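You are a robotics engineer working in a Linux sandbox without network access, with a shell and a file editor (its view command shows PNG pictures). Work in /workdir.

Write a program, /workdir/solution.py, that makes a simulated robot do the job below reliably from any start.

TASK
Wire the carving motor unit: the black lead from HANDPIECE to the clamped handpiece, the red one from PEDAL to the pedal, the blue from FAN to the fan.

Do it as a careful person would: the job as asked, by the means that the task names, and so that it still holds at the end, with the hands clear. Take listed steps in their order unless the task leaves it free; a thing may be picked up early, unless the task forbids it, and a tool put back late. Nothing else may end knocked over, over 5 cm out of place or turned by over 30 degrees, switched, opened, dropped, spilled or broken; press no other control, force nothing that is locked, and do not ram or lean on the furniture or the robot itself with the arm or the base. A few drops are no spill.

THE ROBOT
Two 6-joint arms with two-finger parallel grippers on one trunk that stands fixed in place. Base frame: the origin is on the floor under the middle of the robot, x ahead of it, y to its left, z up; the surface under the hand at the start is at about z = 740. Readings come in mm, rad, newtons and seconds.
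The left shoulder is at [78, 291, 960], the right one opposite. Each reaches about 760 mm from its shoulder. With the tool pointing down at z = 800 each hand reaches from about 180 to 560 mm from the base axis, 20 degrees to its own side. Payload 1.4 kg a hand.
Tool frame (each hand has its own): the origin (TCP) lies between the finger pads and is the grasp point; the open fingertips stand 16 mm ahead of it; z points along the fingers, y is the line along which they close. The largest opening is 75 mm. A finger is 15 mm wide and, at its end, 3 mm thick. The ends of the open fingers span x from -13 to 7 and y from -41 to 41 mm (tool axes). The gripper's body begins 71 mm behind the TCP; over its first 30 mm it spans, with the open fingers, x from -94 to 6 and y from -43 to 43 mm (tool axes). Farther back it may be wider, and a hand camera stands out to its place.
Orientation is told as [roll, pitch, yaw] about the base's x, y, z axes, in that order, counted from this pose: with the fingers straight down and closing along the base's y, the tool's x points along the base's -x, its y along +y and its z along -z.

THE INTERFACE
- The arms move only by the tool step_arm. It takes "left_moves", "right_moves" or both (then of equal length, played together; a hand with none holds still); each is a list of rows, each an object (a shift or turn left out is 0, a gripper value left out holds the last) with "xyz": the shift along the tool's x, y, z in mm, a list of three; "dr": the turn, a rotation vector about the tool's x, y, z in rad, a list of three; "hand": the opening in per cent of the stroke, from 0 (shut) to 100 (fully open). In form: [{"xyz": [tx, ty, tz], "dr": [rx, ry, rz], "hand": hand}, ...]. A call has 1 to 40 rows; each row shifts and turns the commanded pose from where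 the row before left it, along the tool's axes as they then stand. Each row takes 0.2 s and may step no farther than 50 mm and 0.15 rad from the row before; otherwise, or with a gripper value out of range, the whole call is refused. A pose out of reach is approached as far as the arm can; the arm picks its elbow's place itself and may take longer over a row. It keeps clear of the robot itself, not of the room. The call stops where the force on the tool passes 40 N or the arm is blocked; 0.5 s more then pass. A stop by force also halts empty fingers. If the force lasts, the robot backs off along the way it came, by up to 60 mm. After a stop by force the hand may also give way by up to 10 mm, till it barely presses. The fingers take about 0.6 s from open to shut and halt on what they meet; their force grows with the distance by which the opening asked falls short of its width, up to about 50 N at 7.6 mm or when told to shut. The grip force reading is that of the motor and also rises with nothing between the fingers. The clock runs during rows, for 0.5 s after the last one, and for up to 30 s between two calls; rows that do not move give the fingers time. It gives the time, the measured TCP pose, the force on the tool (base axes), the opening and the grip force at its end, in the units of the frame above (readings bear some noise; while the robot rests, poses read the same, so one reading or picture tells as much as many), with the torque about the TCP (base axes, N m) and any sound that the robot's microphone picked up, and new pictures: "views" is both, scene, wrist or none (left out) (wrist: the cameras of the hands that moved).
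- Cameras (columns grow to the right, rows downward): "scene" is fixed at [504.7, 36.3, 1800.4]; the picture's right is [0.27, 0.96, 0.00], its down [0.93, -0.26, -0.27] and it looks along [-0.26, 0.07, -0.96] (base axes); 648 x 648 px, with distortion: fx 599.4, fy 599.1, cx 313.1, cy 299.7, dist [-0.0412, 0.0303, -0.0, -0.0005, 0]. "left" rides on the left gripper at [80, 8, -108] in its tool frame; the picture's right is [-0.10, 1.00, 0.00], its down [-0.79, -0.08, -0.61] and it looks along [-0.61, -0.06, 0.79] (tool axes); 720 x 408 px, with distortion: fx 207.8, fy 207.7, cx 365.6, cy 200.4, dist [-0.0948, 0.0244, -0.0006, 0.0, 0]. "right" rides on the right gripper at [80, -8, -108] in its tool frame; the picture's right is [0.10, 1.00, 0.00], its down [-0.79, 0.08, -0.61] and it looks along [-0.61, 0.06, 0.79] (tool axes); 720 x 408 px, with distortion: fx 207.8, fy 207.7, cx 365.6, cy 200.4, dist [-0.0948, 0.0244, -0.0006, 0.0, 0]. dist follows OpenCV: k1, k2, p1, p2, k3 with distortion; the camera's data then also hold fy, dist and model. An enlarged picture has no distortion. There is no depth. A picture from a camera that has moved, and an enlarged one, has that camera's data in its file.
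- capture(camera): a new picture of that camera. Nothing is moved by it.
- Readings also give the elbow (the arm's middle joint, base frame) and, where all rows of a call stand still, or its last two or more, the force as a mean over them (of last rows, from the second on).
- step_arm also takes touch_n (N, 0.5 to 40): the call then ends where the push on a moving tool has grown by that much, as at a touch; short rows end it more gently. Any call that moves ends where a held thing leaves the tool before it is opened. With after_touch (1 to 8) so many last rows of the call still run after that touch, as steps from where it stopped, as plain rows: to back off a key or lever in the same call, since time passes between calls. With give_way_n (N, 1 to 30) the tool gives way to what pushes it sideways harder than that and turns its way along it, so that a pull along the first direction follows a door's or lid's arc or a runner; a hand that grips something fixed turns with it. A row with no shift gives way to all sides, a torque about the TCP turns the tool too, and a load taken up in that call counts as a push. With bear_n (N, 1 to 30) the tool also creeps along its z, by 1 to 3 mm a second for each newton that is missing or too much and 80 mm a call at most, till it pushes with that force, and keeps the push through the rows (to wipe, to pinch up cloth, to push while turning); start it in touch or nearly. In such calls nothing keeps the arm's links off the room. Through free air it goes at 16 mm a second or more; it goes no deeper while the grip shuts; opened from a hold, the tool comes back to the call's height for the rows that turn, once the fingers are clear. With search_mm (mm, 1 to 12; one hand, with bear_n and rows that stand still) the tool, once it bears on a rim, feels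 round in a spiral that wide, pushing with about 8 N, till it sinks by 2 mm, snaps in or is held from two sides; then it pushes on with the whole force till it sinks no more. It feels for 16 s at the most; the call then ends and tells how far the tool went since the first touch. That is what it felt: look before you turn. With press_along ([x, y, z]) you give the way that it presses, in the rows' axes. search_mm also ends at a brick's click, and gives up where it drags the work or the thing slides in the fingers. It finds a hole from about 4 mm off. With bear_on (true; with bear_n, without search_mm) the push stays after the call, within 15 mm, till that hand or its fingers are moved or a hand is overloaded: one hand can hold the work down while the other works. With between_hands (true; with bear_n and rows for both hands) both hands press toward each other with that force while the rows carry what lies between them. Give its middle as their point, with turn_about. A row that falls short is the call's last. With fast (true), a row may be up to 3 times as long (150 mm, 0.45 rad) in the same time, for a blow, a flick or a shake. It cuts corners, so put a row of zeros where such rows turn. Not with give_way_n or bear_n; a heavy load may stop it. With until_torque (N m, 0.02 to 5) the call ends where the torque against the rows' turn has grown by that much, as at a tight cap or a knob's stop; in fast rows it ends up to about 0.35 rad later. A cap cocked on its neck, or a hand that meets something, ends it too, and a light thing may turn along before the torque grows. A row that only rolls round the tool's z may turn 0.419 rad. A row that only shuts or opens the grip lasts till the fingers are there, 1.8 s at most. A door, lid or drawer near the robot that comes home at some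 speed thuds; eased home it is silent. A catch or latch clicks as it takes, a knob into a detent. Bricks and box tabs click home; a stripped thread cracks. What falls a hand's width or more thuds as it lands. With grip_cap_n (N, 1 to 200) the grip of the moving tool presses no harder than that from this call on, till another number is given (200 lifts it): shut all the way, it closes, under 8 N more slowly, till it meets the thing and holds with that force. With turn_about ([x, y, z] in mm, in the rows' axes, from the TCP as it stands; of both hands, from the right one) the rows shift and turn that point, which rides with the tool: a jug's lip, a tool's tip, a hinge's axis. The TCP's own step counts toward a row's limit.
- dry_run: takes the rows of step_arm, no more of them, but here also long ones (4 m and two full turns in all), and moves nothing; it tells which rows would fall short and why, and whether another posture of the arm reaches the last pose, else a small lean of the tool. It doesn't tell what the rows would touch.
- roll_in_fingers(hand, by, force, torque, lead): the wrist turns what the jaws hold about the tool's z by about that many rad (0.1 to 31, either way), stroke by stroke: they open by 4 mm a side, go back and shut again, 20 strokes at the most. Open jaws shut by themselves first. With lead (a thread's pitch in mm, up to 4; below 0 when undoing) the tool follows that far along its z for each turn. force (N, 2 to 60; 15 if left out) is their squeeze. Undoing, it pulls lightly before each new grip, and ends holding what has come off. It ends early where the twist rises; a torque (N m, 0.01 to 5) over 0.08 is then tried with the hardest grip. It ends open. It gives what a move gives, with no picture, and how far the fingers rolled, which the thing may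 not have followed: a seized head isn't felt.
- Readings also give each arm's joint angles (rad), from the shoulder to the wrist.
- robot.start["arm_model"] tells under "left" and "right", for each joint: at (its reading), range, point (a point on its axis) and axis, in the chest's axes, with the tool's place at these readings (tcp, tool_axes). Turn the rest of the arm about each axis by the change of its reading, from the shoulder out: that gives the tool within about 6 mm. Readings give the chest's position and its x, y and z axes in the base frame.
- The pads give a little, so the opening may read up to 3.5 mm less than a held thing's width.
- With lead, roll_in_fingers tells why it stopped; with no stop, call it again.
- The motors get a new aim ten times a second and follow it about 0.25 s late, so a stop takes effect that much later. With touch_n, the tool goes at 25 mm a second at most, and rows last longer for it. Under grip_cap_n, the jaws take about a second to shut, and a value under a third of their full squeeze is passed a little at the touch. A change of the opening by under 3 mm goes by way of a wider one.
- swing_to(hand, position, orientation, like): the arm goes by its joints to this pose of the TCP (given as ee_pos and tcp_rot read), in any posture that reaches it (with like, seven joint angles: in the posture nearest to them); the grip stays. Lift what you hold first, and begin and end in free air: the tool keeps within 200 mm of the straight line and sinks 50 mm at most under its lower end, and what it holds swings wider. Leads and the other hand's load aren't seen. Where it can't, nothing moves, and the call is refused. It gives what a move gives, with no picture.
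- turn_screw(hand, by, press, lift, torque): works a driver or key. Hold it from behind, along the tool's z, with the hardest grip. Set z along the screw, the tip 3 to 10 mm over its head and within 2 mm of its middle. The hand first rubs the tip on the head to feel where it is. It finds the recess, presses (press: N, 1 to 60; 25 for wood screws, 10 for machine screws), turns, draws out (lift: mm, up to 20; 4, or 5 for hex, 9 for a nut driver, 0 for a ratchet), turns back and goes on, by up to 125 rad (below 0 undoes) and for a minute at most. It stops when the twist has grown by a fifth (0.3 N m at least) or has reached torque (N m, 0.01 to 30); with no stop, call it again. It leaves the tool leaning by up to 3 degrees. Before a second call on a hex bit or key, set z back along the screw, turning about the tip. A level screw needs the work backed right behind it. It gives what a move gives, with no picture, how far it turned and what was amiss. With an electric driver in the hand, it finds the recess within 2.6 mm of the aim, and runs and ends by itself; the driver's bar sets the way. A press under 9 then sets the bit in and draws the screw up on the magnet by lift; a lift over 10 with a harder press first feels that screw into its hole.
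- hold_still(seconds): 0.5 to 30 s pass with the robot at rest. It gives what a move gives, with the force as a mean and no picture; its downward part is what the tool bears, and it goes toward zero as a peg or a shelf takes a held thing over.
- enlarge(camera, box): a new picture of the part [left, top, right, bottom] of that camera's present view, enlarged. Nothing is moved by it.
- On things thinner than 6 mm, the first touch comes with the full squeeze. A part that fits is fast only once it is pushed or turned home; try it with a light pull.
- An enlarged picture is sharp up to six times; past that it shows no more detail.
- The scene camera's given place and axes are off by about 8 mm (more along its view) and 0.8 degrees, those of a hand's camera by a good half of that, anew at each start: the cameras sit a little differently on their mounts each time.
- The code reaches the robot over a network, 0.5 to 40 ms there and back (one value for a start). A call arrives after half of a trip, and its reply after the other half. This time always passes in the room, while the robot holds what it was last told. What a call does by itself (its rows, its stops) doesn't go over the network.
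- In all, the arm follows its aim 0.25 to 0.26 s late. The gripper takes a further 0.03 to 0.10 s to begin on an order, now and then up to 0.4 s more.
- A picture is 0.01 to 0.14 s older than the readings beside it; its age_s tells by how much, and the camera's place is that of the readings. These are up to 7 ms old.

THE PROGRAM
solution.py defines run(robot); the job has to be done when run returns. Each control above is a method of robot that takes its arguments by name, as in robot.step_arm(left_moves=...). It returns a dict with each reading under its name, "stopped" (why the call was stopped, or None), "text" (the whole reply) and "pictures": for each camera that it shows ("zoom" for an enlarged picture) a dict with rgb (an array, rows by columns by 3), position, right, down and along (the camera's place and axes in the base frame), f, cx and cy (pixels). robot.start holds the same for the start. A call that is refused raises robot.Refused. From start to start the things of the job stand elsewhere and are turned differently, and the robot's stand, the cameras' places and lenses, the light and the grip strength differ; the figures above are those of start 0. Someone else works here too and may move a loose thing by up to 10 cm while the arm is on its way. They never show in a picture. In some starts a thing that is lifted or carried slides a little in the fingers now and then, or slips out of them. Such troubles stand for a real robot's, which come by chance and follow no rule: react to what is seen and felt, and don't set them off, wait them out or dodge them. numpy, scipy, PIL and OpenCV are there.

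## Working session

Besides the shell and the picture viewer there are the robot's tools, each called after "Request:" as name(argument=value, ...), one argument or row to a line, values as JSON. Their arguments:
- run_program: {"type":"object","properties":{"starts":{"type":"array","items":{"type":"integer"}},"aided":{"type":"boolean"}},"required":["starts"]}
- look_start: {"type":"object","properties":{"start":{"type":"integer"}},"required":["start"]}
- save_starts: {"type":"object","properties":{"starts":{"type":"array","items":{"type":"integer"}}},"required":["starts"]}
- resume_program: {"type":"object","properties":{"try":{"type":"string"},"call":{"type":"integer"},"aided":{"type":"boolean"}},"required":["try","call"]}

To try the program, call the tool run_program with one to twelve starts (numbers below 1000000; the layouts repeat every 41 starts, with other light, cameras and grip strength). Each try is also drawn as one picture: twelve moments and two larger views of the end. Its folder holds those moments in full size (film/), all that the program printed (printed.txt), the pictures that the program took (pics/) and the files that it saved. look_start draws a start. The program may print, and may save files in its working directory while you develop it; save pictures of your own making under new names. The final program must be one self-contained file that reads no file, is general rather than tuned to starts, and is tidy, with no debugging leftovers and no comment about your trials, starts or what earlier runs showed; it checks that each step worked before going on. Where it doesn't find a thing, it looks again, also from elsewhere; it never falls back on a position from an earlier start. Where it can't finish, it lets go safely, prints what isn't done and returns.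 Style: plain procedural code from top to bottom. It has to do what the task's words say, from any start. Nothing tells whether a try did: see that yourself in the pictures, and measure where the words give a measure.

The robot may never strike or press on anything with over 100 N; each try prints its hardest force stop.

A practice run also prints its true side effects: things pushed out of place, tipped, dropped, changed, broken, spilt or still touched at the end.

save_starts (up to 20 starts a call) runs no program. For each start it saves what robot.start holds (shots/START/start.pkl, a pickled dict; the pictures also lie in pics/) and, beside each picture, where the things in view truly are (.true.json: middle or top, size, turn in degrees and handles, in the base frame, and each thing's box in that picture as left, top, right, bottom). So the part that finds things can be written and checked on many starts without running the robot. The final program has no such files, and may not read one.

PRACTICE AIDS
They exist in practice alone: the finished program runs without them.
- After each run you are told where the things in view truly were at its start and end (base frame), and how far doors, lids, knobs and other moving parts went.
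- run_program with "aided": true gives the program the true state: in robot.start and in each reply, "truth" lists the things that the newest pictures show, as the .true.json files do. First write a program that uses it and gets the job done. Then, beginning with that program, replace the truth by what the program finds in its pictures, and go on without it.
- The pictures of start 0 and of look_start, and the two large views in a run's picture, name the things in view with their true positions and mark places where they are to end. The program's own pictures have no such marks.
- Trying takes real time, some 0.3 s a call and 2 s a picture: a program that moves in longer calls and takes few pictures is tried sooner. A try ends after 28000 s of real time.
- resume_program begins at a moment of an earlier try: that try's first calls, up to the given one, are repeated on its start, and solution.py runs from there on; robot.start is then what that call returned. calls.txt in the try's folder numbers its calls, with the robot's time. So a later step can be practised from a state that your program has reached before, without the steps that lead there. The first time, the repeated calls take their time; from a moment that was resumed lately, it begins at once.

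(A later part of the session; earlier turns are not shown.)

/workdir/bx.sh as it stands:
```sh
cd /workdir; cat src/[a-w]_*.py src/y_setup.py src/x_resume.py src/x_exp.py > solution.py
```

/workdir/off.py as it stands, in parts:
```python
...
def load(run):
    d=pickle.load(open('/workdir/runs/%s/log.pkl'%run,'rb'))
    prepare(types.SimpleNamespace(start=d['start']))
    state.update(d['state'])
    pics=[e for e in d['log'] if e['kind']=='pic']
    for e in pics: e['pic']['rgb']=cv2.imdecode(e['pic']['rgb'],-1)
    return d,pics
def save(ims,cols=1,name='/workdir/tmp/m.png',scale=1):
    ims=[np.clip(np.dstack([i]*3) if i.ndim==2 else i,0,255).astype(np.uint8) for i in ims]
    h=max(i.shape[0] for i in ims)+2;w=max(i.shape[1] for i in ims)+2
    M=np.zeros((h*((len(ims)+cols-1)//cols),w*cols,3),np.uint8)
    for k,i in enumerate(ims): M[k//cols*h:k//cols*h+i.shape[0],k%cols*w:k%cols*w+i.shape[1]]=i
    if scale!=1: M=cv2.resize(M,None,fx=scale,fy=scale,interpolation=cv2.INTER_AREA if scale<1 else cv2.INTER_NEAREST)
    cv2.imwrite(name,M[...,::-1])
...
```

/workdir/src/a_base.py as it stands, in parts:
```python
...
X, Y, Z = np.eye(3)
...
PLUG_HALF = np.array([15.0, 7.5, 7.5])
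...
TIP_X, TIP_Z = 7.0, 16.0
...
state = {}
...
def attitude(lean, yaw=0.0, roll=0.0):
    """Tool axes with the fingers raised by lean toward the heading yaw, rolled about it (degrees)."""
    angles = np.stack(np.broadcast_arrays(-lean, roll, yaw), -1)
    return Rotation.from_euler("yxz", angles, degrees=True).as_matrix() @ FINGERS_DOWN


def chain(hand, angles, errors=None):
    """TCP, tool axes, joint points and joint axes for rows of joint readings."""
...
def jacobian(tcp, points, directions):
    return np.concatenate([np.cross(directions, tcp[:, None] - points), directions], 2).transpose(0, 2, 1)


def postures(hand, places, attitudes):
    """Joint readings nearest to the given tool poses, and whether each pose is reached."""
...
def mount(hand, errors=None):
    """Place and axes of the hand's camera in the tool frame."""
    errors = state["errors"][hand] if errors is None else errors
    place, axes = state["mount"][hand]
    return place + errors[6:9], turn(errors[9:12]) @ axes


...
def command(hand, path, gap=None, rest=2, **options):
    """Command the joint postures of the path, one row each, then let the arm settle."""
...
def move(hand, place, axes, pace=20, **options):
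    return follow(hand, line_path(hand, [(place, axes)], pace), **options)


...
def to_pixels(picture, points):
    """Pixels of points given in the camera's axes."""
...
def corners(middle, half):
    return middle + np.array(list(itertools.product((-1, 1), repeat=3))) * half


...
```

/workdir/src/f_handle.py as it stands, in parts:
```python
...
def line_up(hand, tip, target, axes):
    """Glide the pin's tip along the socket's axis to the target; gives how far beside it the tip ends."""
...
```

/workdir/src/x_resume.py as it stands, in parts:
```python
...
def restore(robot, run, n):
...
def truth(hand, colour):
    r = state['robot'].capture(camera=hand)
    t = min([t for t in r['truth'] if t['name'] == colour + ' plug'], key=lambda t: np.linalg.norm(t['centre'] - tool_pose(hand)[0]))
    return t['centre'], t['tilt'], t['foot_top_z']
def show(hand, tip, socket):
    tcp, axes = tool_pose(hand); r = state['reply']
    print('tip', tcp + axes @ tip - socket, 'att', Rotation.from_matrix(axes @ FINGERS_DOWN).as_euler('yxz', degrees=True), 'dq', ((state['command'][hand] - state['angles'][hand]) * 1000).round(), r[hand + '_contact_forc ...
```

Request:
resume_program(
  try="012_start0",
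  call=137,
  aided=true,
)

```text
start 0: the program ran to its end; ended at 283 s after 17 calls; force stops 1, the hardest at 40 N; side effects: mm black lead b is still touched; picture: runs/013_start0/film.png
truly, at the start (base frame, mm): red lead middle [308.0, -14.0, 743.0]; red plug middle [330.0, 215.0, 747.0], turned -1.0 degrees; red plug middle [287.0, -243.0, 747.0], turned 16.0 degrees; blue lead middle [368.0, 225.0, 743.0]; blue plug middle [312.0, 448.0, 747.0], turned 104.0 degrees; blue plug middle [425.0, 2.0, 748.0], turned -75.0 degrees; black lead middle [406.0, -18.0, 743.0]; black plug middle [420.0, 211.0, 747.0], turned 97.0 degrees; black plug middle [395.0, -248.0, 747.0], turned 79.0 degrees; carving motor unit middle [521.0, 110.0, 800.0], turned -90.0 degrees; clamped handpiece middle [504.0, -100.0, 772.0], turned -90.0 degrees; dust fan middle [529.0, 370.0, 837.0], turned -90.0 degrees; speed pedal middle [516.0, -240.0, 765.0], turned -90.0 degrees
truly, at the end (base frame, mm): red lead middle [241.0, -124.0, 736.0]; red plug middle [366.0, 34.0, 747.0], turned -103.0 degrees; red plug middle [284.0, -310.0, 747.0], turned -103.0 degrees; blue lead middle [276.0, 450.0, 742.0]; blue plug middle [289.0, 660.0, 747.0], turned -14.0 degrees; blue plug middle [400.0, 287.0, 747.0], turned -153.0 degrees; black lead middle [315.0, 5.0, 757.0]; black plug middle [443.0, 110.0, 780.0], turned 84.0 degrees; black plug middle [409.0, -104.0, 770.0], turned 41.0 degrees; clamped handpiece middle [505.0, -100.0, 772.0], turned -90.0 degrees; speed pedal middle [516.0, -240.0, 765.0], turned -90.0 degrees; carving motor unit middle [522.0, 110.0, 800.0], turned -90.0 degrees; gold ball burr middle [325.0, 595.0, 770.0], turned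 -90.0 degrees; dust fan middle [529.0, 370.0, 837.0], turned -90.0 degrees; blue taper burr middle [325.0, 635.0, 771.0], turned -90.0 degrees; ribbed lock ring middle [170.0, 600.0, 755.0], turned -90.0 degrees
tip [-6.8 -1.1 -0.6] att [-38.2  -0.2   0.2] dq [-13.  14. -22.   5. -20. -12.] [-3.5, -2.1, 0.9] [0.02, 0.02, -0.07]  
([394.0, -99.0, 781.0], 92, [772.0, 789.0])
tip [-2.4 -0.6 -0.6] att [-38.3  -0.2   0.1] dq [-12.  10. -18.   6. -20. -12.] [-3.1, -2.1, 1.0] [0.0, -0.01, -0.06]  
tip [-0.7 -1.  -0.9] att [-38.2  -0.2   0.2] dq [-12.  13. -22.   6. -18. -12.] [-4.5, -1.9, 1.1] [0.02, -0.06, -0.08]  
tip [-0.3 -0.6 -2.1] att [-37.6  -0.4   0.3] dq [-16.  13. -20.  -6. -16. -15.] [-3.5, -1.7, 0.9] [0.0, -0.07, -0.04]  
([400.0, -99.0, 779.0], 92, [771.0, 788.0])
tip [ 0.2 -0.8 -2.7] att [-37.2  -0.4   0.5] dq [-17.  16. -24. -13. -12. -16.] [-5.0, -1.2, 1.3] [0.04, -0.07, -0.01]  
tip [ 0.5 -0.9 -6.2] att [-36.5  -0.7   0.6] dq [-19.   9. -22. -20. -10. -18.] [-5.5, -1.8, 1.6] [0.05, -0.08, -0.06]  
tip [-0.  -1.5 -8. ] att [-35.8  -0.8   0.9] dq [-19.  12. -28. -27.  -1. -15.] [-7.1, -2.4, 2.7] [0.05, -0.09, -0.04]  
([400.0, -99.0, 775.0], 90, [767.0, 782.0])
tip [ 0.  -1.7 -9.1] att [-35.   -0.9   1.2] dq [-21.  13. -28. -41.   4. -15.] [-6.5, -2.3, 1.9] [0.0, -0.12, -0.04]  
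tip [  0.9  -1.6 -10.1] att [-34.6  -0.9   1.4] dq [-21.  15. -31. -43.  10. -14.] [-6.6, -1.4, 1.9] [0.03, -0.1, -0.06]  
tip [  5.4  -5.5 -13. ] att [-34.2  -1.1   1. ] dq [ -9.   6. -27. -46.  13. -10.] [-5.2, -1.2, -0.3] [0.01, 0.09, -0.01]  
tip [  8.5  -6.1 -13.1] att [-34.3  -1.2   0.9] dq [ -9.   6. -29. -43.   9. -10.] [-5.7, -2.3, -0.3] [0.0, 0.04, -0.05]  
tip [  9.2  -6.5 -13.6] att [-34.1  -1.4   1. ] dq [-12.   9. -33. -47.   8. -12.] [-6.4, -1.4, 0.0] [0.0, -0.06, -0.09]  
tip [ 10.2  -6.9 -13.2] att [-33.8  -1.7   1. ] dq [-15.  13. -32. -60.   5. -12.] [-7.1, -2.7, 1.9] [-0.01, -0.11, -0.11]  
tip [  9.9  -6.3 -13.6] att [-33.4  -1.7   1.3] dq [-19.  17. -38. -66.   9. -13.] [-7.9, -1.8, 1.8] [-0.01, -0.11, -0.15]  
([409.0, -104.0, 770.0], 87, [761.0, 779.0])
```

```bash
cd /workdir && cat > t19.py <<'E'
exec(open('off.py').read())
d,pics=load('012_start0'); ims=[]
for n,mid,lean in ((114,[-2.4,0,14.7],44),(135,[-4.8,0,15.3],36),(None,'left',0),(None,'right',0)):
    e=[e for e in pics if e['n']==n or n is None and e['by']=='note_fingertips' and e['pic']['hand']==mid][0]; p=e['pic']
    if n: state['errors']=e['errors']
    pl,ax=mount(p['hand']); im=cv2.resize((255*(p['rgb']/255)**.7).astype(np.uint8),None,fx=2,fy=2,interpolation=cv2.INTER_CUBIC)
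    px=lambda q:tuple((to_pixels(p,(np.array(q)-pl)@ax)*2+.5).round().astype(int).tolist())
    for s in (1,-1): cv2.circle(im,px([TIP_X,s*(e['gap']/2+1.3),TIP_Z]),4,(255,0,0),1);cv2.circle(im,px([-TIP_X,s*(e['gap']/2+1.3),TIP_Z]),4,(255,255,0),1)
    if n:
        F=attitude(lean); C=corners(0,PLUG_HALF)@F+mid
        for i in range(8):
            for j in (1,2,4):
                if i&j: cv2.line(im,px(C[i]),px(C[i-j]),(0,255,0),1)
        c=px(mid)
    else: c=px([7,38,16])
    im=np.pad(im,((200,200),(200,200),(0,0))); ims.append(im[c[1]:c[1]+380,c[0]:c[0]+380][::-1,::-1])
save(ims,4)
E
python t19.py
```

```text
(no output)
```

View /workdir/tmp/m.png

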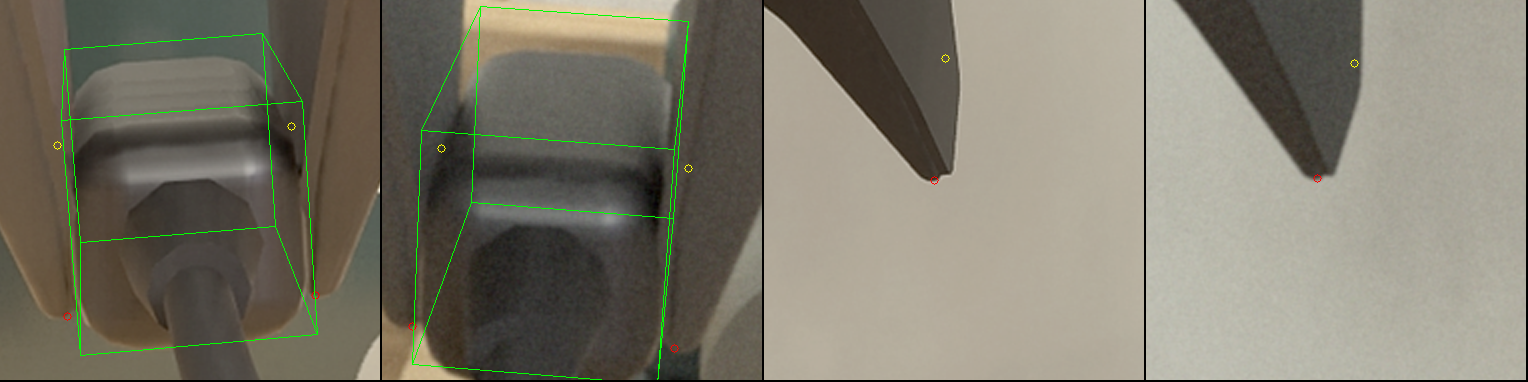

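```bash
cd /workdir && cat > src/x_exp.py <<'E'
def run(robot):
    restore(robot, '012_start0', 137); hand = 'right'
    tip = np.array([-4.8, 0, 15.3]) + 25 * np.array([-np.cos(np.radians(36)), 0, np.sin(np.radians(36))]) - 2.5*Z@attitude(36); socket = np.array([427.4, -103.2, 785.1])
    axes = attitude(37)
    line_up(hand, tip, socket - 4 * X, axes)
    show(hand, tip, socket); print(truth(hand, 'black'))
    K = np.array([80, 80, 80, 20, 20, 10.])
    lead = state['command'][hand] - state['angles'][hand]
    D=[];T=[]
    def rec():
        r=state['reply']; tcp,ax,P,A=chain(hand,state['angles'][hand],np.zeros(18)); J=jacobian(tcp,P,A)[0]
        T.append(J.T@np.r_[np.array(r[hand+'_contact_force'])/1000,r[hand+'_ft_torque']]); D.append(state['command'][hand]-state['angles'][hand])
    for depth, force in ((0,0),(3,1),(5,2),(6,4),(8,6),(9,8),(10,10),(10,12),(10,15),(10,18),(10,8),(10,0)):
        q = postures(hand, socket + depth * X - axes @ tip, axes)[0]
        tcp, ax, P, A = chain(hand, q)
        dq = jacobian(tcp + ax @ tip, P, A)[0, 0] * force / 1000 / K
        command(hand, np.linspace(state['command'][hand], q[0] + lead + dq, 3)[1:], rest=3); print(depth, force, end=' '); show(hand, tip, socket); rec()
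    print(truth(hand, 'black'))
    print(np.array2string(-(T[9]-T[1])/(D[9]-D[1]),precision=1), np.array2string(T[9]-T[1],precision=2))
E
sh bx.sh
```

```text
(no output)
```

Request:
resume_program(
  try="012_start0",
  call=137,
  aided=true,
)

```text
start 0: the program ran to its end; ended at 287 s after 15 calls; force stops 0; side effects: mm black lead b is still touched; picture: runs/014_start0/film.png
truly, at the start (base frame, mm): red lead middle [308.0, -14.0, 743.0]; red plug middle [330.0, 215.0, 747.0], turned -1.0 degrees; red plug middle [287.0, -243.0, 747.0], turned 16.0 degrees; blue lead middle [368.0, 225.0, 743.0]; blue plug middle [312.0, 448.0, 747.0], turned 104.0 degrees; blue plug middle [425.0, 2.0, 748.0], turned -75.0 degrees; black lead middle [406.0, -18.0, 743.0]; black plug middle [420.0, 211.0, 747.0], turned 97.0 degrees; black plug middle [395.0, -248.0, 747.0], turned 79.0 degrees; carving motor unit middle [521.0, 110.0, 800.0], turned -90.0 degrees; clamped handpiece middle [504.0, -100.0, 772.0], turned -90.0 degrees; dust fan middle [529.0, 370.0, 837.0], turned -90.0 degrees; speed pedal middle [516.0, -240.0, 765.0], turned -90.0 degrees
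truly, at the end (base frame, mm): red lead middle [241.0, -124.0, 735.0]; red plug middle [366.0, 34.0, 747.0], turned -112.0 degrees; red plug middle [284.0, -310.0, 747.0], turned -103.0 degrees; blue lead middle [276.0, 450.0, 742.0]; blue plug middle [289.0, 660.0, 747.0], turned -14.0 degrees; blue plug middle [400.0, 287.0, 747.0], turned -153.0 degrees; black lead middle [314.0, 7.0, 760.0]; black plug middle [443.0, 111.0, 780.0], turned 84.0 degrees; black plug middle [407.0, -100.0, 785.0], turned 35.0 degrees; clamped handpiece middle [505.0, -100.0, 772.0], turned -90.0 degrees; speed pedal middle [516.0, -240.0, 765.0], turned -90.0 degrees; carving motor unit middle [522.0, 110.0, 800.0], turned -90.0 degrees; gold ball burr middle [325.0, 595.0, 770.0], turned -90.0 degrees; dust fan middle [529.0, 370.0, 837.0], turned -90.0 degrees; blue taper burr middle [325.0, 635.0, 771.0], turned -90.0 degrees; ribbed lock ring middle [170.0, 600.0, 755.0], turned -90.0 degrees
tip [-3.   0.2 -0.9] att [-37.   -0.4  -0.1] dq [-10.   6. -15.  12. -19. -15.] [-2.6, -2.0, 0.9] [0.03, -0.09, -0.07]  
([398.0, -98.0, 784.0], 91, [776.0, 792.0])
0 0 tip [-2.1 -0.7 -0.8] att [-36.8  -0.3   0. ] dq [-14.   7. -18.   7. -23. -16.] [-2.8, -0.6, 0.0] [-0.01, -0.04, -0.05]  
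3 1 tip [ 0.3 -1.6  0. ] att [-36.7  -0.4   0.1] dq [-15.  10. -24.  -8. -17. -14.] [-3.4, -1.1, 1.0] [-0.01, -0.06, -0.05]  
5 2 tip [ 0.5 -1.9 -0.1] att [-36.4  -0.4   0.3] dq [-17.  13. -32. -21.  -8. -11.] [-5.8, -1.2, 0.4] [0.03, -0.06, -0.06]  
6 4 tip [ 1.7 -2.   0.2] att [-36.3  -0.6   0.2] dq [-22.   9. -37. -45.  -2. -13.] [-6.4, -1.7, -0.2] [0.03, -0.04, -0.08]  
8 6 tip [ 3.8 -2.   0.7] att [-36.2  -0.2   0.2] dq [-24.   8. -45. -66.  14. -13.] [-7.7, -2.7, 0.5] [0.05, -0.07, -0.08]  
9 8 tip [ 5.1 -2.5  1.3] att [-35.9  -0.4   0.3] dq [-27.   5. -46. -98.  25. -10.] [-10.1, -2.0, 0.6] [0.04, -0.07, -0.08]  
10 10 tip [ 5.7 -2.5  1.3] att [-35.7  -0.4   0.5] dq [ -30.    2.  -55. -119.   37.   -5.] [-11.4, -2.3, 1.4] [0.02, -0.03, -0.08]  
10 12 tip [ 6.8 -2.7  1.7] att [-35.6  -0.5   0.4] dq [ -33.   -3.  -56. -145.   46.   -5.] [-13.0, -1.8, 0.7] [0.02, -0.06, -0.04]  
10 15 tip [ 9.  -3.3  2.6] att [-35.6  -0.1   0.2] dq [ -34.   -8.  -65. -173.   65.   -6.] [-13.3, -3.1, -2.3] [0.03, 0.16, -0.01]  
10 18 tip [ 9.3 -3.9  2.6] att [-35.6  -0.1   0.2] dq [ -39.  -14.  -77. -201.   79.   -5.] [-14.6, -2.4, -2.2] [0.01, 0.03, -0.08]  
10 8 tip [ 7.7 -2.6  1.5] att [-35.4  -0.1   0.4] dq [ -18.    2.  -35. -109.   38.   -5.] [-8.6, -2.4, 3.6] [0.08, -0.03, -0.02]  
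10 0 tip [ 5.4 -2.2 -0.4] att [-35.   -0.3   0.6] dq [ -2.  14.  -4. -36.   5.  -5.] [-3.1, -0.1, 4.0] [-0.01, 0.01, -0.04]  
([407.0, -100.0, 785.0], 89, [777.0, 793.0])
[ 73.2 119.3  92.7  13.5   8.8   4.1] [ 1.78  2.86  4.97  2.62 -0.85 -0.04]
```

```bash
cd /workdir && cat > src/x_exp.py <<'E'
def run(robot):
    restore(robot, '012_start0', 137); hand = 'right'
    tip = np.array([-4.8, 0, 15.3]) + 25 * np.array([-np.cos(np.radians(36)), 0, np.sin(np.radians(36))]) - 2.5*Z@attitude(36); socket = np.array([427.4, -103.2, 785.1])
    axes = attitude(37)
    K = np.array([80, 80, 80, 13, 10, 10.])
    def push(seq, off, lead, rest=2):
        seq=np.array(seq,float)
        q = postures(hand, socket + off + seq[:,:1] * X - axes @ tip, [axes]*len(seq))[0]
        tcp, ax, P, A = chain(hand, q)
        command(hand, q + lead + jacobian(tcp + ax @ tip, P, A)[:, 0] * seq[:,1:] / 1000 / K, rest=rest); print(seq[-1], end=' '); show(hand, tip, socket)
    for off in ((0,-1.5,3),(0,-1.5,5),(0,-1.5,-2),(0,2,0),(0,-4.5,0),(0,-1.5,0)):
        off=np.array(off); print('off',off,line_up(hand, tip, socket + off - 4 * X, axes),truth(hand, 'black'))
        lead = state['command'][hand] - state['angles'][hand]
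        push([(-2,0),(0,0),(2,1),(4,2),(5,3),(6,4),(6,5)],off,lead); print(truth(hand, 'black'))
        if off[1]!=-1.5 or off[2]: move(hand, socket - 20 * X - axes @ tip, axes, pace=8)
    for f in (8,10,12,14,16,18,20,23):
        push([(9,f-1),(10,f)],off,lead)
        if 'heard' in state['reply']: break
    print(truth(hand, 'black'))
E
sh bx.sh
```

```text
(no output)
```

Request:
resume_program(
  try="012_start0",
  call=137,
  aided=true,
)

```text
start 0: the program ran to its end; ended at 321 s after 38 calls; force stops 0; side effects: mm black lead b is still touched; picture: runs/015_start0/film.png
truly, at the start (base frame, mm): red lead middle [308.0, -14.0, 743.0]; red plug middle [330.0, 215.0, 747.0], turned -1.0 degrees; red plug middle [287.0, -243.0, 747.0], turned 16.0 degrees; blue lead middle [368.0, 225.0, 743.0]; blue plug middle [312.0, 448.0, 747.0], turned 104.0 degrees; blue plug middle [425.0, 2.0, 748.0], turned -75.0 degrees; black lead middle [406.0, -18.0, 743.0]; black plug middle [420.0, 211.0, 747.0], turned 97.0 degrees; black plug middle [395.0, -248.0, 747.0], turned 79.0 degrees; carving motor unit middle [521.0, 110.0, 800.0], turned -90.0 degrees; clamped handpiece middle [504.0, -100.0, 772.0], turned -90.0 degrees; dust fan middle [529.0, 370.0, 837.0], turned -90.0 degrees; speed pedal middle [516.0, -240.0, 765.0], turned -90.0 degrees
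truly, at the end (base frame, mm): red lead middle [241.0, -124.0, 735.0]; red plug middle [366.0, 34.0, 747.0], turned -110.0 degrees; red plug middle [284.0, -310.0, 747.0], turned -103.0 degrees; blue lead middle [276.0, 450.0, 742.0]; blue plug middle [289.0, 660.0, 747.0], turned -14.0 degrees; blue plug middle [400.0, 287.0, 747.0], turned -153.0 degrees; black lead middle [316.0, 6.0, 759.0]; black plug middle [443.0, 110.0, 780.0], turned 81.0 degrees; black plug middle [411.0, -101.0, 785.0], turned 140.0 degrees; clamped handpiece middle [505.0, -100.0, 772.0], turned -90.0 degrees; speed pedal middle [516.0, -240.0, 765.0], turned -90.0 degrees; carving motor unit middle [522.0, 110.0, 800.0], turned -90.0 degrees; gold ball burr middle [325.0, 595.0, 770.0], turned -90.0 degrees; dust fan middle [529.0, 370.0, 837.0], turned -90.0 degrees; blue taper burr middle [325.0, 635.0, 771.0], turned -90.0 degrees; ribbed lock ring middle [170.0, 600.0, 755.0], turned -90.0 degrees
off [ 0.  -1.5  3. ] [ 0.  -0.3 -0.4] ([398.0, -100.0, 787.0], 91, [779.0, 795.0])
[6. 5.] tip [ 3.4 -2.3  2.3] att [-36.2  -0.6   0.1] dq [-23.  -0. -32. -81.  24. -12.] [-5.8, 0.0, -2.3] [-0.01, 0.06, -0.04]  
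([403.0, -100.0, 785.0], 90, [777.0, 793.0])
off [ 0.  -1.5  5. ] [ 0.  -0.3 -0.6] ([397.0, -100.0, 789.0], 91, [780.0, 797.0])
[6. 5.] tip [ 3.8 -3.1  1.9] att [-36.2  -0.3   0.2] dq [-21.   0. -42. -81.  27. -12.] [-7.8, -2.1, -1.3] [0.04, 0.07, -0.04]  
([403.0, -100.0, 785.0], 89, [777.0, 793.0])
off [ 0.  -1.5 -2. ] [0.  0.6 0.3] ([398.0, -99.0, 782.0], 91, [774.0, 790.0])
[6. 5.] tip [ 5.  -2.8  1.1] att [-36.9  -0.8   0.1] dq [-27.  10. -34. -90.  11. -10.] [-9.8, -3.2, 3.2] [0.03, -0.03, -0.06]  
([404.0, -100.0, 785.0], 91, [776.0, 793.0])
off [0 2 0] [0.  0.1 0.7] ([397.0, -96.0, 784.0], 92, [776.0, 793.0])
[6. 5.] tip [ 1.3  0.3 -2.7] att [-35.9  -0.8   0.3] dq [-28.   3. -39. -80.  24. -12.] [-10.5, -2.7, 2.7] [0.0, -0.07, -0.08]  
([401.0, -97.0, 782.0], 90, [774.0, 790.0])
off [ 0.  -4.5  0. ] [0.  0.7 0.2] ([398.0, -102.0, 784.0], 92, [776.0, 792.0])
[6. 5.] tip [ 5.1 -4.   1.4] att [-37.    0.1   0.3] dq [-26.   5. -43. -68.  22. -15.] [-8.7, -1.2, -0.3] [-0.01, -0.01, -0.08]  
([404.0, -101.0, 785.0], 91, [777.0, 793.0])
off [ 0.  -1.5  0. ] [0.  1.8 0.3] ([398.0, -98.0, 785.0], 91, [776.0, 793.0])
[6. 5.] tip [ 4.8 -3.4  0.6] att [-36.9  -0.5   0.1] dq [-27.   5. -38. -68.  17. -11.] [-8.0, -0.7, 2.9] [0.02, -0.09, -0.05]  
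([404.0, -101.0, 785.0], 91, [777.0, 793.0])
[10.  8.] tip [ 7.3 -3.8  1.6] att [-36.8  -0.7   0.3] dq [ -37.    6.  -52. -120.   41.  -10.] [-12.3, -2.5, 2.9] [-0.02, -0.07, -0.07]  
[10. 10.] tip [ 8.  -4.4  1.9] att [-36.7  -0.7   0.2] dq [ -39.    2.  -59. -151.   60.   -8.] [-14.2, -0.8, 0.6] [0.0, -0.05, -0.06]  
[10. 12.] tip [10.5 -4.4  2.3] att [-36.9  -0.6   0. ] dq [ -40.   -5.  -60. -180.   78.   -8.] [-11.9, 0.6, -0.1] [-0.05, 0.18, -0.03]  
[10. 14.] tip [13.1 -4.4  2.9] att [-37.2  -0.4  -0.2] dq [ -42.  -12.  -65. -202.   94.   -8.] [-15.4, -1.9, -1.7] [0.07, 0.04, -0.05] snap 
([411.0, -101.0, 785.0], 91, [777.0, 793.0])
```

```bash
cd /workdir && wc -l src/*.py && cat build.sh bx.sh tr.sh && cat src/a_base.py
```

```text
  376 src/a_base.py
  120 src/b_calib.py
  110 src/c_sockets.py
  150 src/d_plugs.py
   52 src/dev.py
   24 src/devtrace.py
  134 src/e_plan.py
  133 src/f_handle.py
   20 src/x_collect.py
   19 src/x_exp.py
   20 src/x_resume.py
   21 src/y_setup.py
   29 src/z_main.py
 1208 total
cd /workdir; cat src/[a-w]_*.py src/y_setup.py src/z_main.py > solution.py
if [ "$1" != final ]; then cat src/dev.py >> solution.py; else python - <<'P'
s=open('/workdir/solution.py').read().rstrip()+'\n'; open('/workdir/solution.py','w').write(s)
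P
fi
cd /workdir; cat src/[a-w]_*.py src/y_setup.py src/x_resume.py src/x_exp.py > solution.py
sed -e 's/colour://g; s/score://g; s/middle://g; s/hand://g; s/ 747.5//g; s/\.00//g; s/  */ /g' runs/$1/trace.txt | cut -c1-${2:-260}
"""Wire the carving motor unit: black to the handpiece, red to the pedal, blue to the fan.

The arms first calibrate themselves on the room's straight edges, their own fingertips and the
sockets.  Then, plug by plug: map the bench, grip a plug with the hand leaning back (after laying
it elsewhere if need be), aim it by the hand camera and press it in until it snaps.
Lengths are in mm.  The bench frame has x toward the devices and z up.
"""
import itertools

import cv2
import numpy as np
from scipy import ndimage
from scipy.optimize import least_squares
from scipy.spatial import cKDTree
from scipy.spatial.transform import Rotation

SIDE = {"left": 1, "right": -1}
X, Y, Z = np.eye(3)
BENCH = 740.0

# The job, and the measures of its things.
LEADS = {"black": ("HANDPIECE", "handpiece"), "red": ("PEDAL", "pedal"), "blue": ("FAN", "fan")}
SOCKET_HEIGHT = {"HANDPIECE": 41.0, "PEDAL": 41.0, "FAN": 41.0, "handpiece": 46.0, "pedal": 25.0, "fan": 32.5}
PLUG_HALF = np.array([15.0, 7.5, 7.5])
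PIN = 10.0
LEAD_REACH = 370.0

# The robot.
JOINTS = [0, 1, 3, 4, 5, 6]
FINGERS_DOWN = np.diag([-1.0, 1.0, -1.0])
STROKE = 75.0
OPEN = 28.0
TIP_X, TIP_Z = 7.0, 16.0
SHOULDER_SLAB = ([-200, -420, 600], [163, 420, 850])
FRICTION_LAG = np.array([0.008, 0.015, 0.014, 0.013, 0.011, 0.011])
# Expected size of an arm's errors: joint zeros, camera place, camera turn, base turn, base place.
ERROR_SPREAD = np.r_[np.radians([1.5, 1.5, 1.5, 4, 4, 4]), [3] * 3, np.radians([0.4] * 3 + [1] * 3), [5] * 3]

# The way of working.
NOSE_UP = 2.0
VIEW_SHIFTS = [(0, 0, 0), (-20, 60, 0), (15, -60, 15)]
ROUNDS = 14

state = {}


# ---------------------------------------------------------------- kinematics

def turn(vector):
    return Rotation.from_rotvec(vector).as_matrix()


def turn_vector(matrix):
    return Rotation.from_matrix(matrix).as_rotvec()


def unit(vector):
    return vector / np.linalg.norm(vector, axis=-1, keepdims=True)


def heading(yaw):
    return np.array([np.cos(np.radians(yaw)), np.sin(np.radians(yaw)), 0.0])


def attitude(lean, yaw=0.0, roll=0.0):
    """Tool axes with the fingers raised by lean toward the heading yaw, rolled about it (degrees)."""
    angles = np.stack(np.broadcast_arrays(-lean, roll, yaw), -1)
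    return Rotation.from_euler("yxz", angles, degrees=True).as_matrix() @ FINGERS_DOWN


def chain(hand, angles, errors=None):
    """TCP, tool axes, joint points and joint axes for rows of joint readings."""
    model = state["model"][hand]
    errors = state["errors"][hand] if errors is None else errors
    angles = np.atleast_2d(angles) + errors[:6] - model["at"]
    base = turn(errors[12:15])
    axes = np.tile(base, (len(angles), 1, 1))
    shift = np.tile(model["point"][0] - base @ model["point"][0] + errors[15:18], (len(angles), 1))
    points, directions = [], []
    for point, direction, angle in zip(model["point"], model["axis"], angles.T[:, :, None, None]):
        points.append(axes @ point + shift)
        directions.append(axes @ direction)
        cross = np.cross(np.eye(3), direction)
        axes = axes @ (np.eye(3) + np.sin(angle) * cross + (1 - np.cos(angle)) * (cross @ cross))
        shift = points[-1] - axes @ point
    return axes @ model["tcp"] + shift, axes @ model["tool"], np.stack(points, 1), np.stack(directions, 1)


def jacobian(tcp, points, directions):
    return np.concatenate([np.cross(directions, tcp[:, None] - points), directions], 2).transpose(0, 2, 1)


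def postures(hand, places, attitudes):
    """Joint readings nearest to the given tool poses, and whether each pose is reached."""
    model = state["model"][hand]
    places, attitudes = np.reshape(places, (-1, 3)), np.reshape(attitudes, (-1, 3, 3))
    low, high = (model["range"] + [0.06, -0.06]).T
    away = places - model["point"][0]
    angles = np.tile([0.0, 0.4, 2.0, 0.5, 1.57, 0.0], (len(places), 1))
    angles[:, 0] = np.arctan2(away[:, 1], away[:, 0]) * model["axis"][0][2]
    weight = np.r_[[0.01] * 3, [1.0] * 3]
    free = np.ones_like(angles)
    for _ in range(30):
        tcp, axes, points, directions = chain(hand, angles)
        miss = np.c_[places - tcp, turn_vector(attitudes @ axes.transpose(0, 2, 1))] * weight
        if np.abs(miss).max() < 1e-4:
            break
        slope = jacobian(tcp, points, directions) * weight[:, None]
        pull = np.einsum("nij,ni->nj", slope, miss)
        free = ~((angles <= low) & (pull < 0) | (angles >= high) & (pull > 0))
        slope = slope * free[:, None]
        step = np.linalg.solve(slope.transpose(0, 2, 1) @ slope + 0.003 * np.eye(6), (pull * free)[..., None])[..., 0]
        angles = np.clip(angles + step / np.maximum(1, np.abs(step).max(1, keepdims=True) / 0.4), low, high)
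    return angles, np.abs(miss).max(1) < 0.005


def tool_pose(hand):
    tcp, axes, _, _ = chain(hand, state["angles"][hand])
    return tcp[0], axes[0]


def read_pose(hand):
    reply = state["reply"]
    return np.array(reply[hand + "_ee_pos"]), Rotation.from_euler("xyz", reply[hand + "_tcp_rot"]).as_matrix() @ FINGERS_DOWN


def mount(hand, errors=None):
    """Place and axes of the hand's camera in the tool frame."""
    errors = state["errors"][hand] if errors is None else errors
    place, axes = state["mount"][hand]
    return place + errors[6:9], turn(errors[9:12]) @ axes


def camera_poses(hand, angles, errors=None):
    tcp, axes, _, _ = chain(hand, angles, errors)
    place, camera = mount(hand, errors)
    return tcp + axes @ place, axes @ camera


def tip_depth(axes, gap):
    """How far the lowest corner of the fingertips lies under the TCP."""
    return np.abs(axes[..., 2, :]) @ [TIP_X, gap / 2 + 2, TIP_Z]


# ---------------------------------------------------------------- clearance

def hand_spheres(gap):
    """Spheres (x, y, z, radius in the tool frame) that outline the fingers, gripper and camera."""
    spheres = []
    for side in (1, -1):
        rear = [(7, 3, 16), (7, 9, -8), (7, 22, -45), (7, 23, -62)]
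        front = [(-7, 3, 16), (-27, 6, -8), (-45, 10, -29), (-66, 12, -45), (-92, 12, -55)]
        for edge in (rear, front, [(-7, 3, 16), (-15, 9, -8), (-45, 22, -60)]):
            for a, b in zip(edge, edge[1:]):
                spheres += [(x, side * (gap / 2 + y), z, 0) for x, y, z in np.linspace(a, b, 4)]
        spheres += [(x, side * 37, -77, 7) for x in np.linspace(2, -84, 6)]
    spheres += [(-42, 0, z, 33) for z in (-110, -135, -165)] + [(-74, 0, -100, 20), (-74, 0, -125, 20)]
    spheres += [(x, 0, -118, 12) for x in (10, 35, 60)] + [(93, y, -118, 16) for y in (-8, 8)]
    return np.array(spheres, float)


def clearance(hand, angles, gap, boxes):
    """For each posture, the least distance from the hand and wrist to the boxes (low, high)."""
    tcp, axes, points, directions = chain(hand, angles)
    spheres = hand_spheres(gap)
    wrist = tcp + axes @ [-43.0, 0.0, -166.0]
    outward = directions[:, 4] * SIDE[hand]
    arm = [wrist + outward * 45, wrist + outward * 62, points[:, 3], points[:, 3] * 0.75 + points[:, 2] * 0.25]
    centres = np.concatenate([tcp[:, None] + spheres[:, :3] @ axes.transpose(0, 2, 1), np.stack(arm, 1)], 1)
    radii = np.r_[spheres[:, 3], 36, 34, 48, 42]
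    least = np.full(len(tcp), 1000.0)
    for low, high in boxes:
        beyond = np.maximum(low - centres, centres - high)
        distance = np.linalg.norm(np.maximum(beyond, 0), axis=2) + np.minimum(beyond.max(2), 0)
        least = np.minimum(least, (distance - radii).min(1))
    return least


def device_boxes():
    """The devices with their trays, placed by their sockets."""
    sockets = state["sockets"]
    if len(sockets) < 6:
        return []
    middle = np.mean([sockets[pair[0]] for pair in LEADS.values()], axis=0)
    shapes = [(middle, 0, 125, -115, 115, 120), (middle, 35, 90, -80, -20, 136), (middle, -11, 125, -127, 127, 8),
              (sockets["fan"], -2, 110, -40, 110, 194), (sockets["fan"], -11, 110, -52, 122, 8),
              (sockets["pedal"], 0, 135, -45, 45, 50), (sockets["pedal"], -11, 135, -57, 57, 8),
              (sockets["handpiece"], 45, 160, -20, 20, 66), (sockets["handpiece"], 18, 160, -50, 50, 12)]
    boxes = [([at[0] + near, at[1] + right, BENCH - 20], [at[0] + far, at[1] + left, BENCH + top])
             for at, near, far, right, left, top in shapes]
    return boxes + [(sockets["handpiece"] - [0, 14, 14], sockets["handpiece"] + [150, 14, 14])]


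def obstacles():
    plugs = [(state["sockets"][name] - [42, 9, 9], state["sockets"][name] + [0, 9, 9]) for name in state["plugged"]]
    return [SHOULDER_SLAB] + device_boxes() + plugs


# ---------------------------------------------------------------- motion

def note(reply):
    state["reply"] = reply
    state["sounds"] += str(reply.get("heard", ""))
    for hand in SIDE:
        state["angles"][hand] = np.array(reply[hand + "_joint angles"])[JOINTS]
    return reply


def finger_gap(hand):
    return state["reply"][hand + "_finger_gap"]


def step(hand, rows, **options):
    """One call of step_arm.  False if it ended early or fell short."""
    reply = note(state["robot"].step_arm(**{hand + "_moves": rows}, **options))
    if reply["stopped"] or "out of reach" in reply["text"]:
        state["aim"][hand] = read_pose(hand)
        state["command"][hand] = state["angles"][hand]
        state["aim_known"][hand] = "now the measured one" in reply["text"]
        return False
    return True


def command(hand, path, gap=None, rest=2, **options):
    """Command the joint postures of the path, one row each, then let the arm settle."""
    rows = []
    place, axes = state["aim"][hand]
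    for goal, goal_axes in zip(*chain(hand, path, np.zeros(18))[:2]):
        spin = turn_vector(axes.T @ goal_axes)
        parts = int(max(np.linalg.norm(goal - place) / 49, np.linalg.norm(spin) / 0.148)) + 1
        for _ in range(parts):
            rows.append({"xyz": (axes.T @ (goal - place) / parts).tolist(), "dr": (spin / parts).tolist()})
            axes = axes @ turn(spin / parts)
        place = goal
    if gap is not None:
        rows[0]["hand"] = 100 * gap / STROKE
    rows += [{}] * rest
    state["aim"][hand] = place, axes
    state["command"][hand] = path[-1]
    return all(step(hand, rows[first:first + 40], **options) for first in range(0, len(rows), 40))


def follow(hand, path, **options):
    """Go through the postures, commanding each joint ahead by the lag that its friction causes."""
    lag = state["lag"][hand]
    drift, led = np.zeros(6), []
    for before, angles in zip(np.vstack([state["angles"][hand], path]), path):
        drift = np.clip(drift + (angles - before) / 0.005, -1, 1)
        led.append(angles + drift * np.where(drift > 0, lag[0], lag[1]))
    travelled = np.abs(path[-1] - state["angles"][hand])
    arrived = command(hand, np.array(led), **options)
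    if arrived and tool_pose(hand)[0][2] > BENCH + 25:
        seen = np.clip((led[-1] - state["angles"][hand]) * drift, 0, 0.05)
        for way, moved in enumerate((drift == 1, drift == -1)):
            lag[way] += 0.25 * (seen - lag[way]) * (moved & (travelled > 0.03))
    return arrived


def line_path(hand, poses, pace):
    """Postures along straight lines through the poses, about pace apart and easing at the end."""
    places = np.array([tool_pose(hand)[0]] + [place for place, _ in poses])
    attitudes = np.array([tool_pose(hand)[1]] + [axes for _, axes in poses])
    spins = turn_vector(attitudes[1:] @ attitudes[:-1].transpose(0, 2, 1))
    lengths = np.maximum(np.linalg.norm(np.diff(places, axis=0), axis=1) / pace, np.linalg.norm(spins, axis=1) / 0.125)
    marks = np.r_[0, np.cumsum(lengths + 1e-6)]
    left = np.r_[np.arange(0.75, marks[-1], 1.0)[::-1], min(0.2, marks[-1] / 2), 0]
    along = np.interp(marks[-1] - left, marks, np.arange(len(marks)))
    leg = np.minimum(along.astype(int), len(spins) - 1)
    share = (along - leg)[:, None]
    return postures(hand, places[leg] * (1 - share) + places[leg + 1] * share, turn(spins[leg] * share) @ attitudes[leg])[0]


def move(hand, place, axes, pace=20, **options):
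    return follow(hand, line_path(hand, [(place, axes)], pace), **options)


def travel(hand, place, axes, floor=BENCH + 90, pace=40, gap=None):
    """Go to a pose by the lowest clear way that crosses the bench no lower than floor."""
    start, start_axes = tool_pose(hand)
    if np.linalg.norm(place - start) < 8 and np.linalg.norm(turn_vector(axes @ start_axes.T)) < 0.05 and gap is None:
        return True
    width = max(finger_gap(hand), gap or 0)
    best = None
    for rise, back in itertools.product((0, 30, 70, 120), (0, 40, -40, 90)):
        over = [np.r_[end[:2], max(end[2], floor + rise)] for end in (start, place)]
        poses = [(over[0], start_axes), (over[0] - back * X, start_axes), (over[1] - back * X, axes), (over[1], axes)]
        path = line_path(hand, poses + [(place, axes)], pace)
        room = clearance(hand, np.vstack([state["angles"][hand], (path[1:] + path[:-1]) / 2, path]), width, obstacles())
        spare = room.min() - min(15, room[0] - 1, room[-1] - 1)
        if best is None or spare > best[0]:
            best = spare, path
        if spare >= 0:
            break
    arrived = follow(hand, best[1], gap=gap)
    if not state["aim_known"][hand] and clearance(hand, state["angles"][hand], width, obstacles())[0] > 25:
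        renew_aim(hand)
    return arrived


def renew_aim(hand):
    """Make the commanded pose known again by swinging to where the hand is."""
    reply, pose = state["reply"], read_pose(hand)
    try:
        note(state["robot"].swing_to(hand=hand, position=reply[hand + "_ee_pos"], orientation=reply[hand + "_tcp_rot"]))
    except state["robot"].Refused:
        return
    state["aim"][hand], state["aim_known"][hand] = pose, True


def set_gap(hand, gap):
    step(hand, [{"hand": 100 * gap / STROKE}, {}, {}])
    return finger_gap(hand)


def park(hand):
    travel(hand, np.array([265.0, SIDE[hand] * 420, BENCH + 235]), attitude(5))


# ---------------------------------------------------------------- pictures

def to_pixels(picture, points):
    """Pixels of points given in the camera's axes."""
    depth = np.maximum(points[..., 2], 1e-3)
    x, y = points[..., 0] / depth, points[..., 1] / depth
    k1, k2, p1, p2, k3 = picture.get("dist", np.zeros(5))
    r2 = x * x + y * y
    gain = 1 + r2 * (k1 + r2 * (k2 + r2 * k3))
    x, y = x * gain + 2 * p1 * x * y + p2 * (r2 + 2 * x * x), y * gain + p1 * (r2 + 2 * y * y) + 2 * p2 * x * y
    return np.stack([x * picture["f"] + picture["cx"], y * picture.get("fy", picture["f"]) + picture["cy"]], -1)


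def to_rays(picture, pixels):
    matrix = np.array([[picture["f"], 0, picture["cx"]], [0, picture.get("fy", picture["f"]), picture["cy"]], [0, 0, 1]])
    flat = cv2.undistortPointsIter(np.array(pixels, float).reshape(-1, 1, 2), matrix, picture.get("dist"), None, None,
                                   (cv2.TERM_CRITERIA_COUNT, 40, 0))[:, 0]
    return unit(np.c_[flat, np.ones(len(flat))])


def shoot(hand, points=None):
    """A picture from the hand's camera: the whole view, or enlarged on the given points."""
    if points is None:
        picture = state["robot"].capture(camera=hand)["pictures"][hand]
    else:
        lens = state["lens"][hand]
        size = np.array(lens["rgb"].shape[1::-1])
        place, axes = camera_poses(hand, state["angles"][hand])
        pixels = np.clip(to_pixels(lens, (np.asarray(points) - place[0]) @ axes[0]), 0, size)
        half = size * np.clip((np.ptp(pixels, axis=0) / size).max(), 1 / 6, 0.7) / 2
        middle = np.clip((pixels.min(0) + pixels.max(0)) / 2, half, size - half)
        box = [int(edge) for edge in np.r_[middle - half, middle + half]]
        picture = state["robot"].enlarge(camera=hand, box=box)["pictures"]["zoom"]
    return dict(picture, hand=hand, angles=state["angles"][hand])


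def corners(middle, half):
    return middle + np.array(list(itertools.product((-1, 1), repeat=3))) * half


def viewpoint(picture):
    place, axes = camera_poses(picture["hand"], picture["angles"])
    return place[0], axes[0]


def grid(origin, down, rows, across, columns):
    return origin + np.asarray(rows)[:, None, None] * down + np.asarray(columns)[None, :, None] * across


def sample(picture, points, camera=None):
    """The picture's colours at a grid of points, and which of the points it shows."""
    place, axes = camera or viewpoint(picture)
    pixels = np.clip(to_pixels(picture, (points - place) @ axes), -9, 9999).astype(np.float32)
    shown = ((pixels > 0) & (pixels < np.array(picture["rgb"].shape[1::-1]) - 1)).all(-1)
    colours = cv2.remap(picture["rgb"], pixels, None, cv2.INTER_LINEAR, borderMode=cv2.BORDER_REPLICATE)
    return colours.astype(np.float32), shown
```

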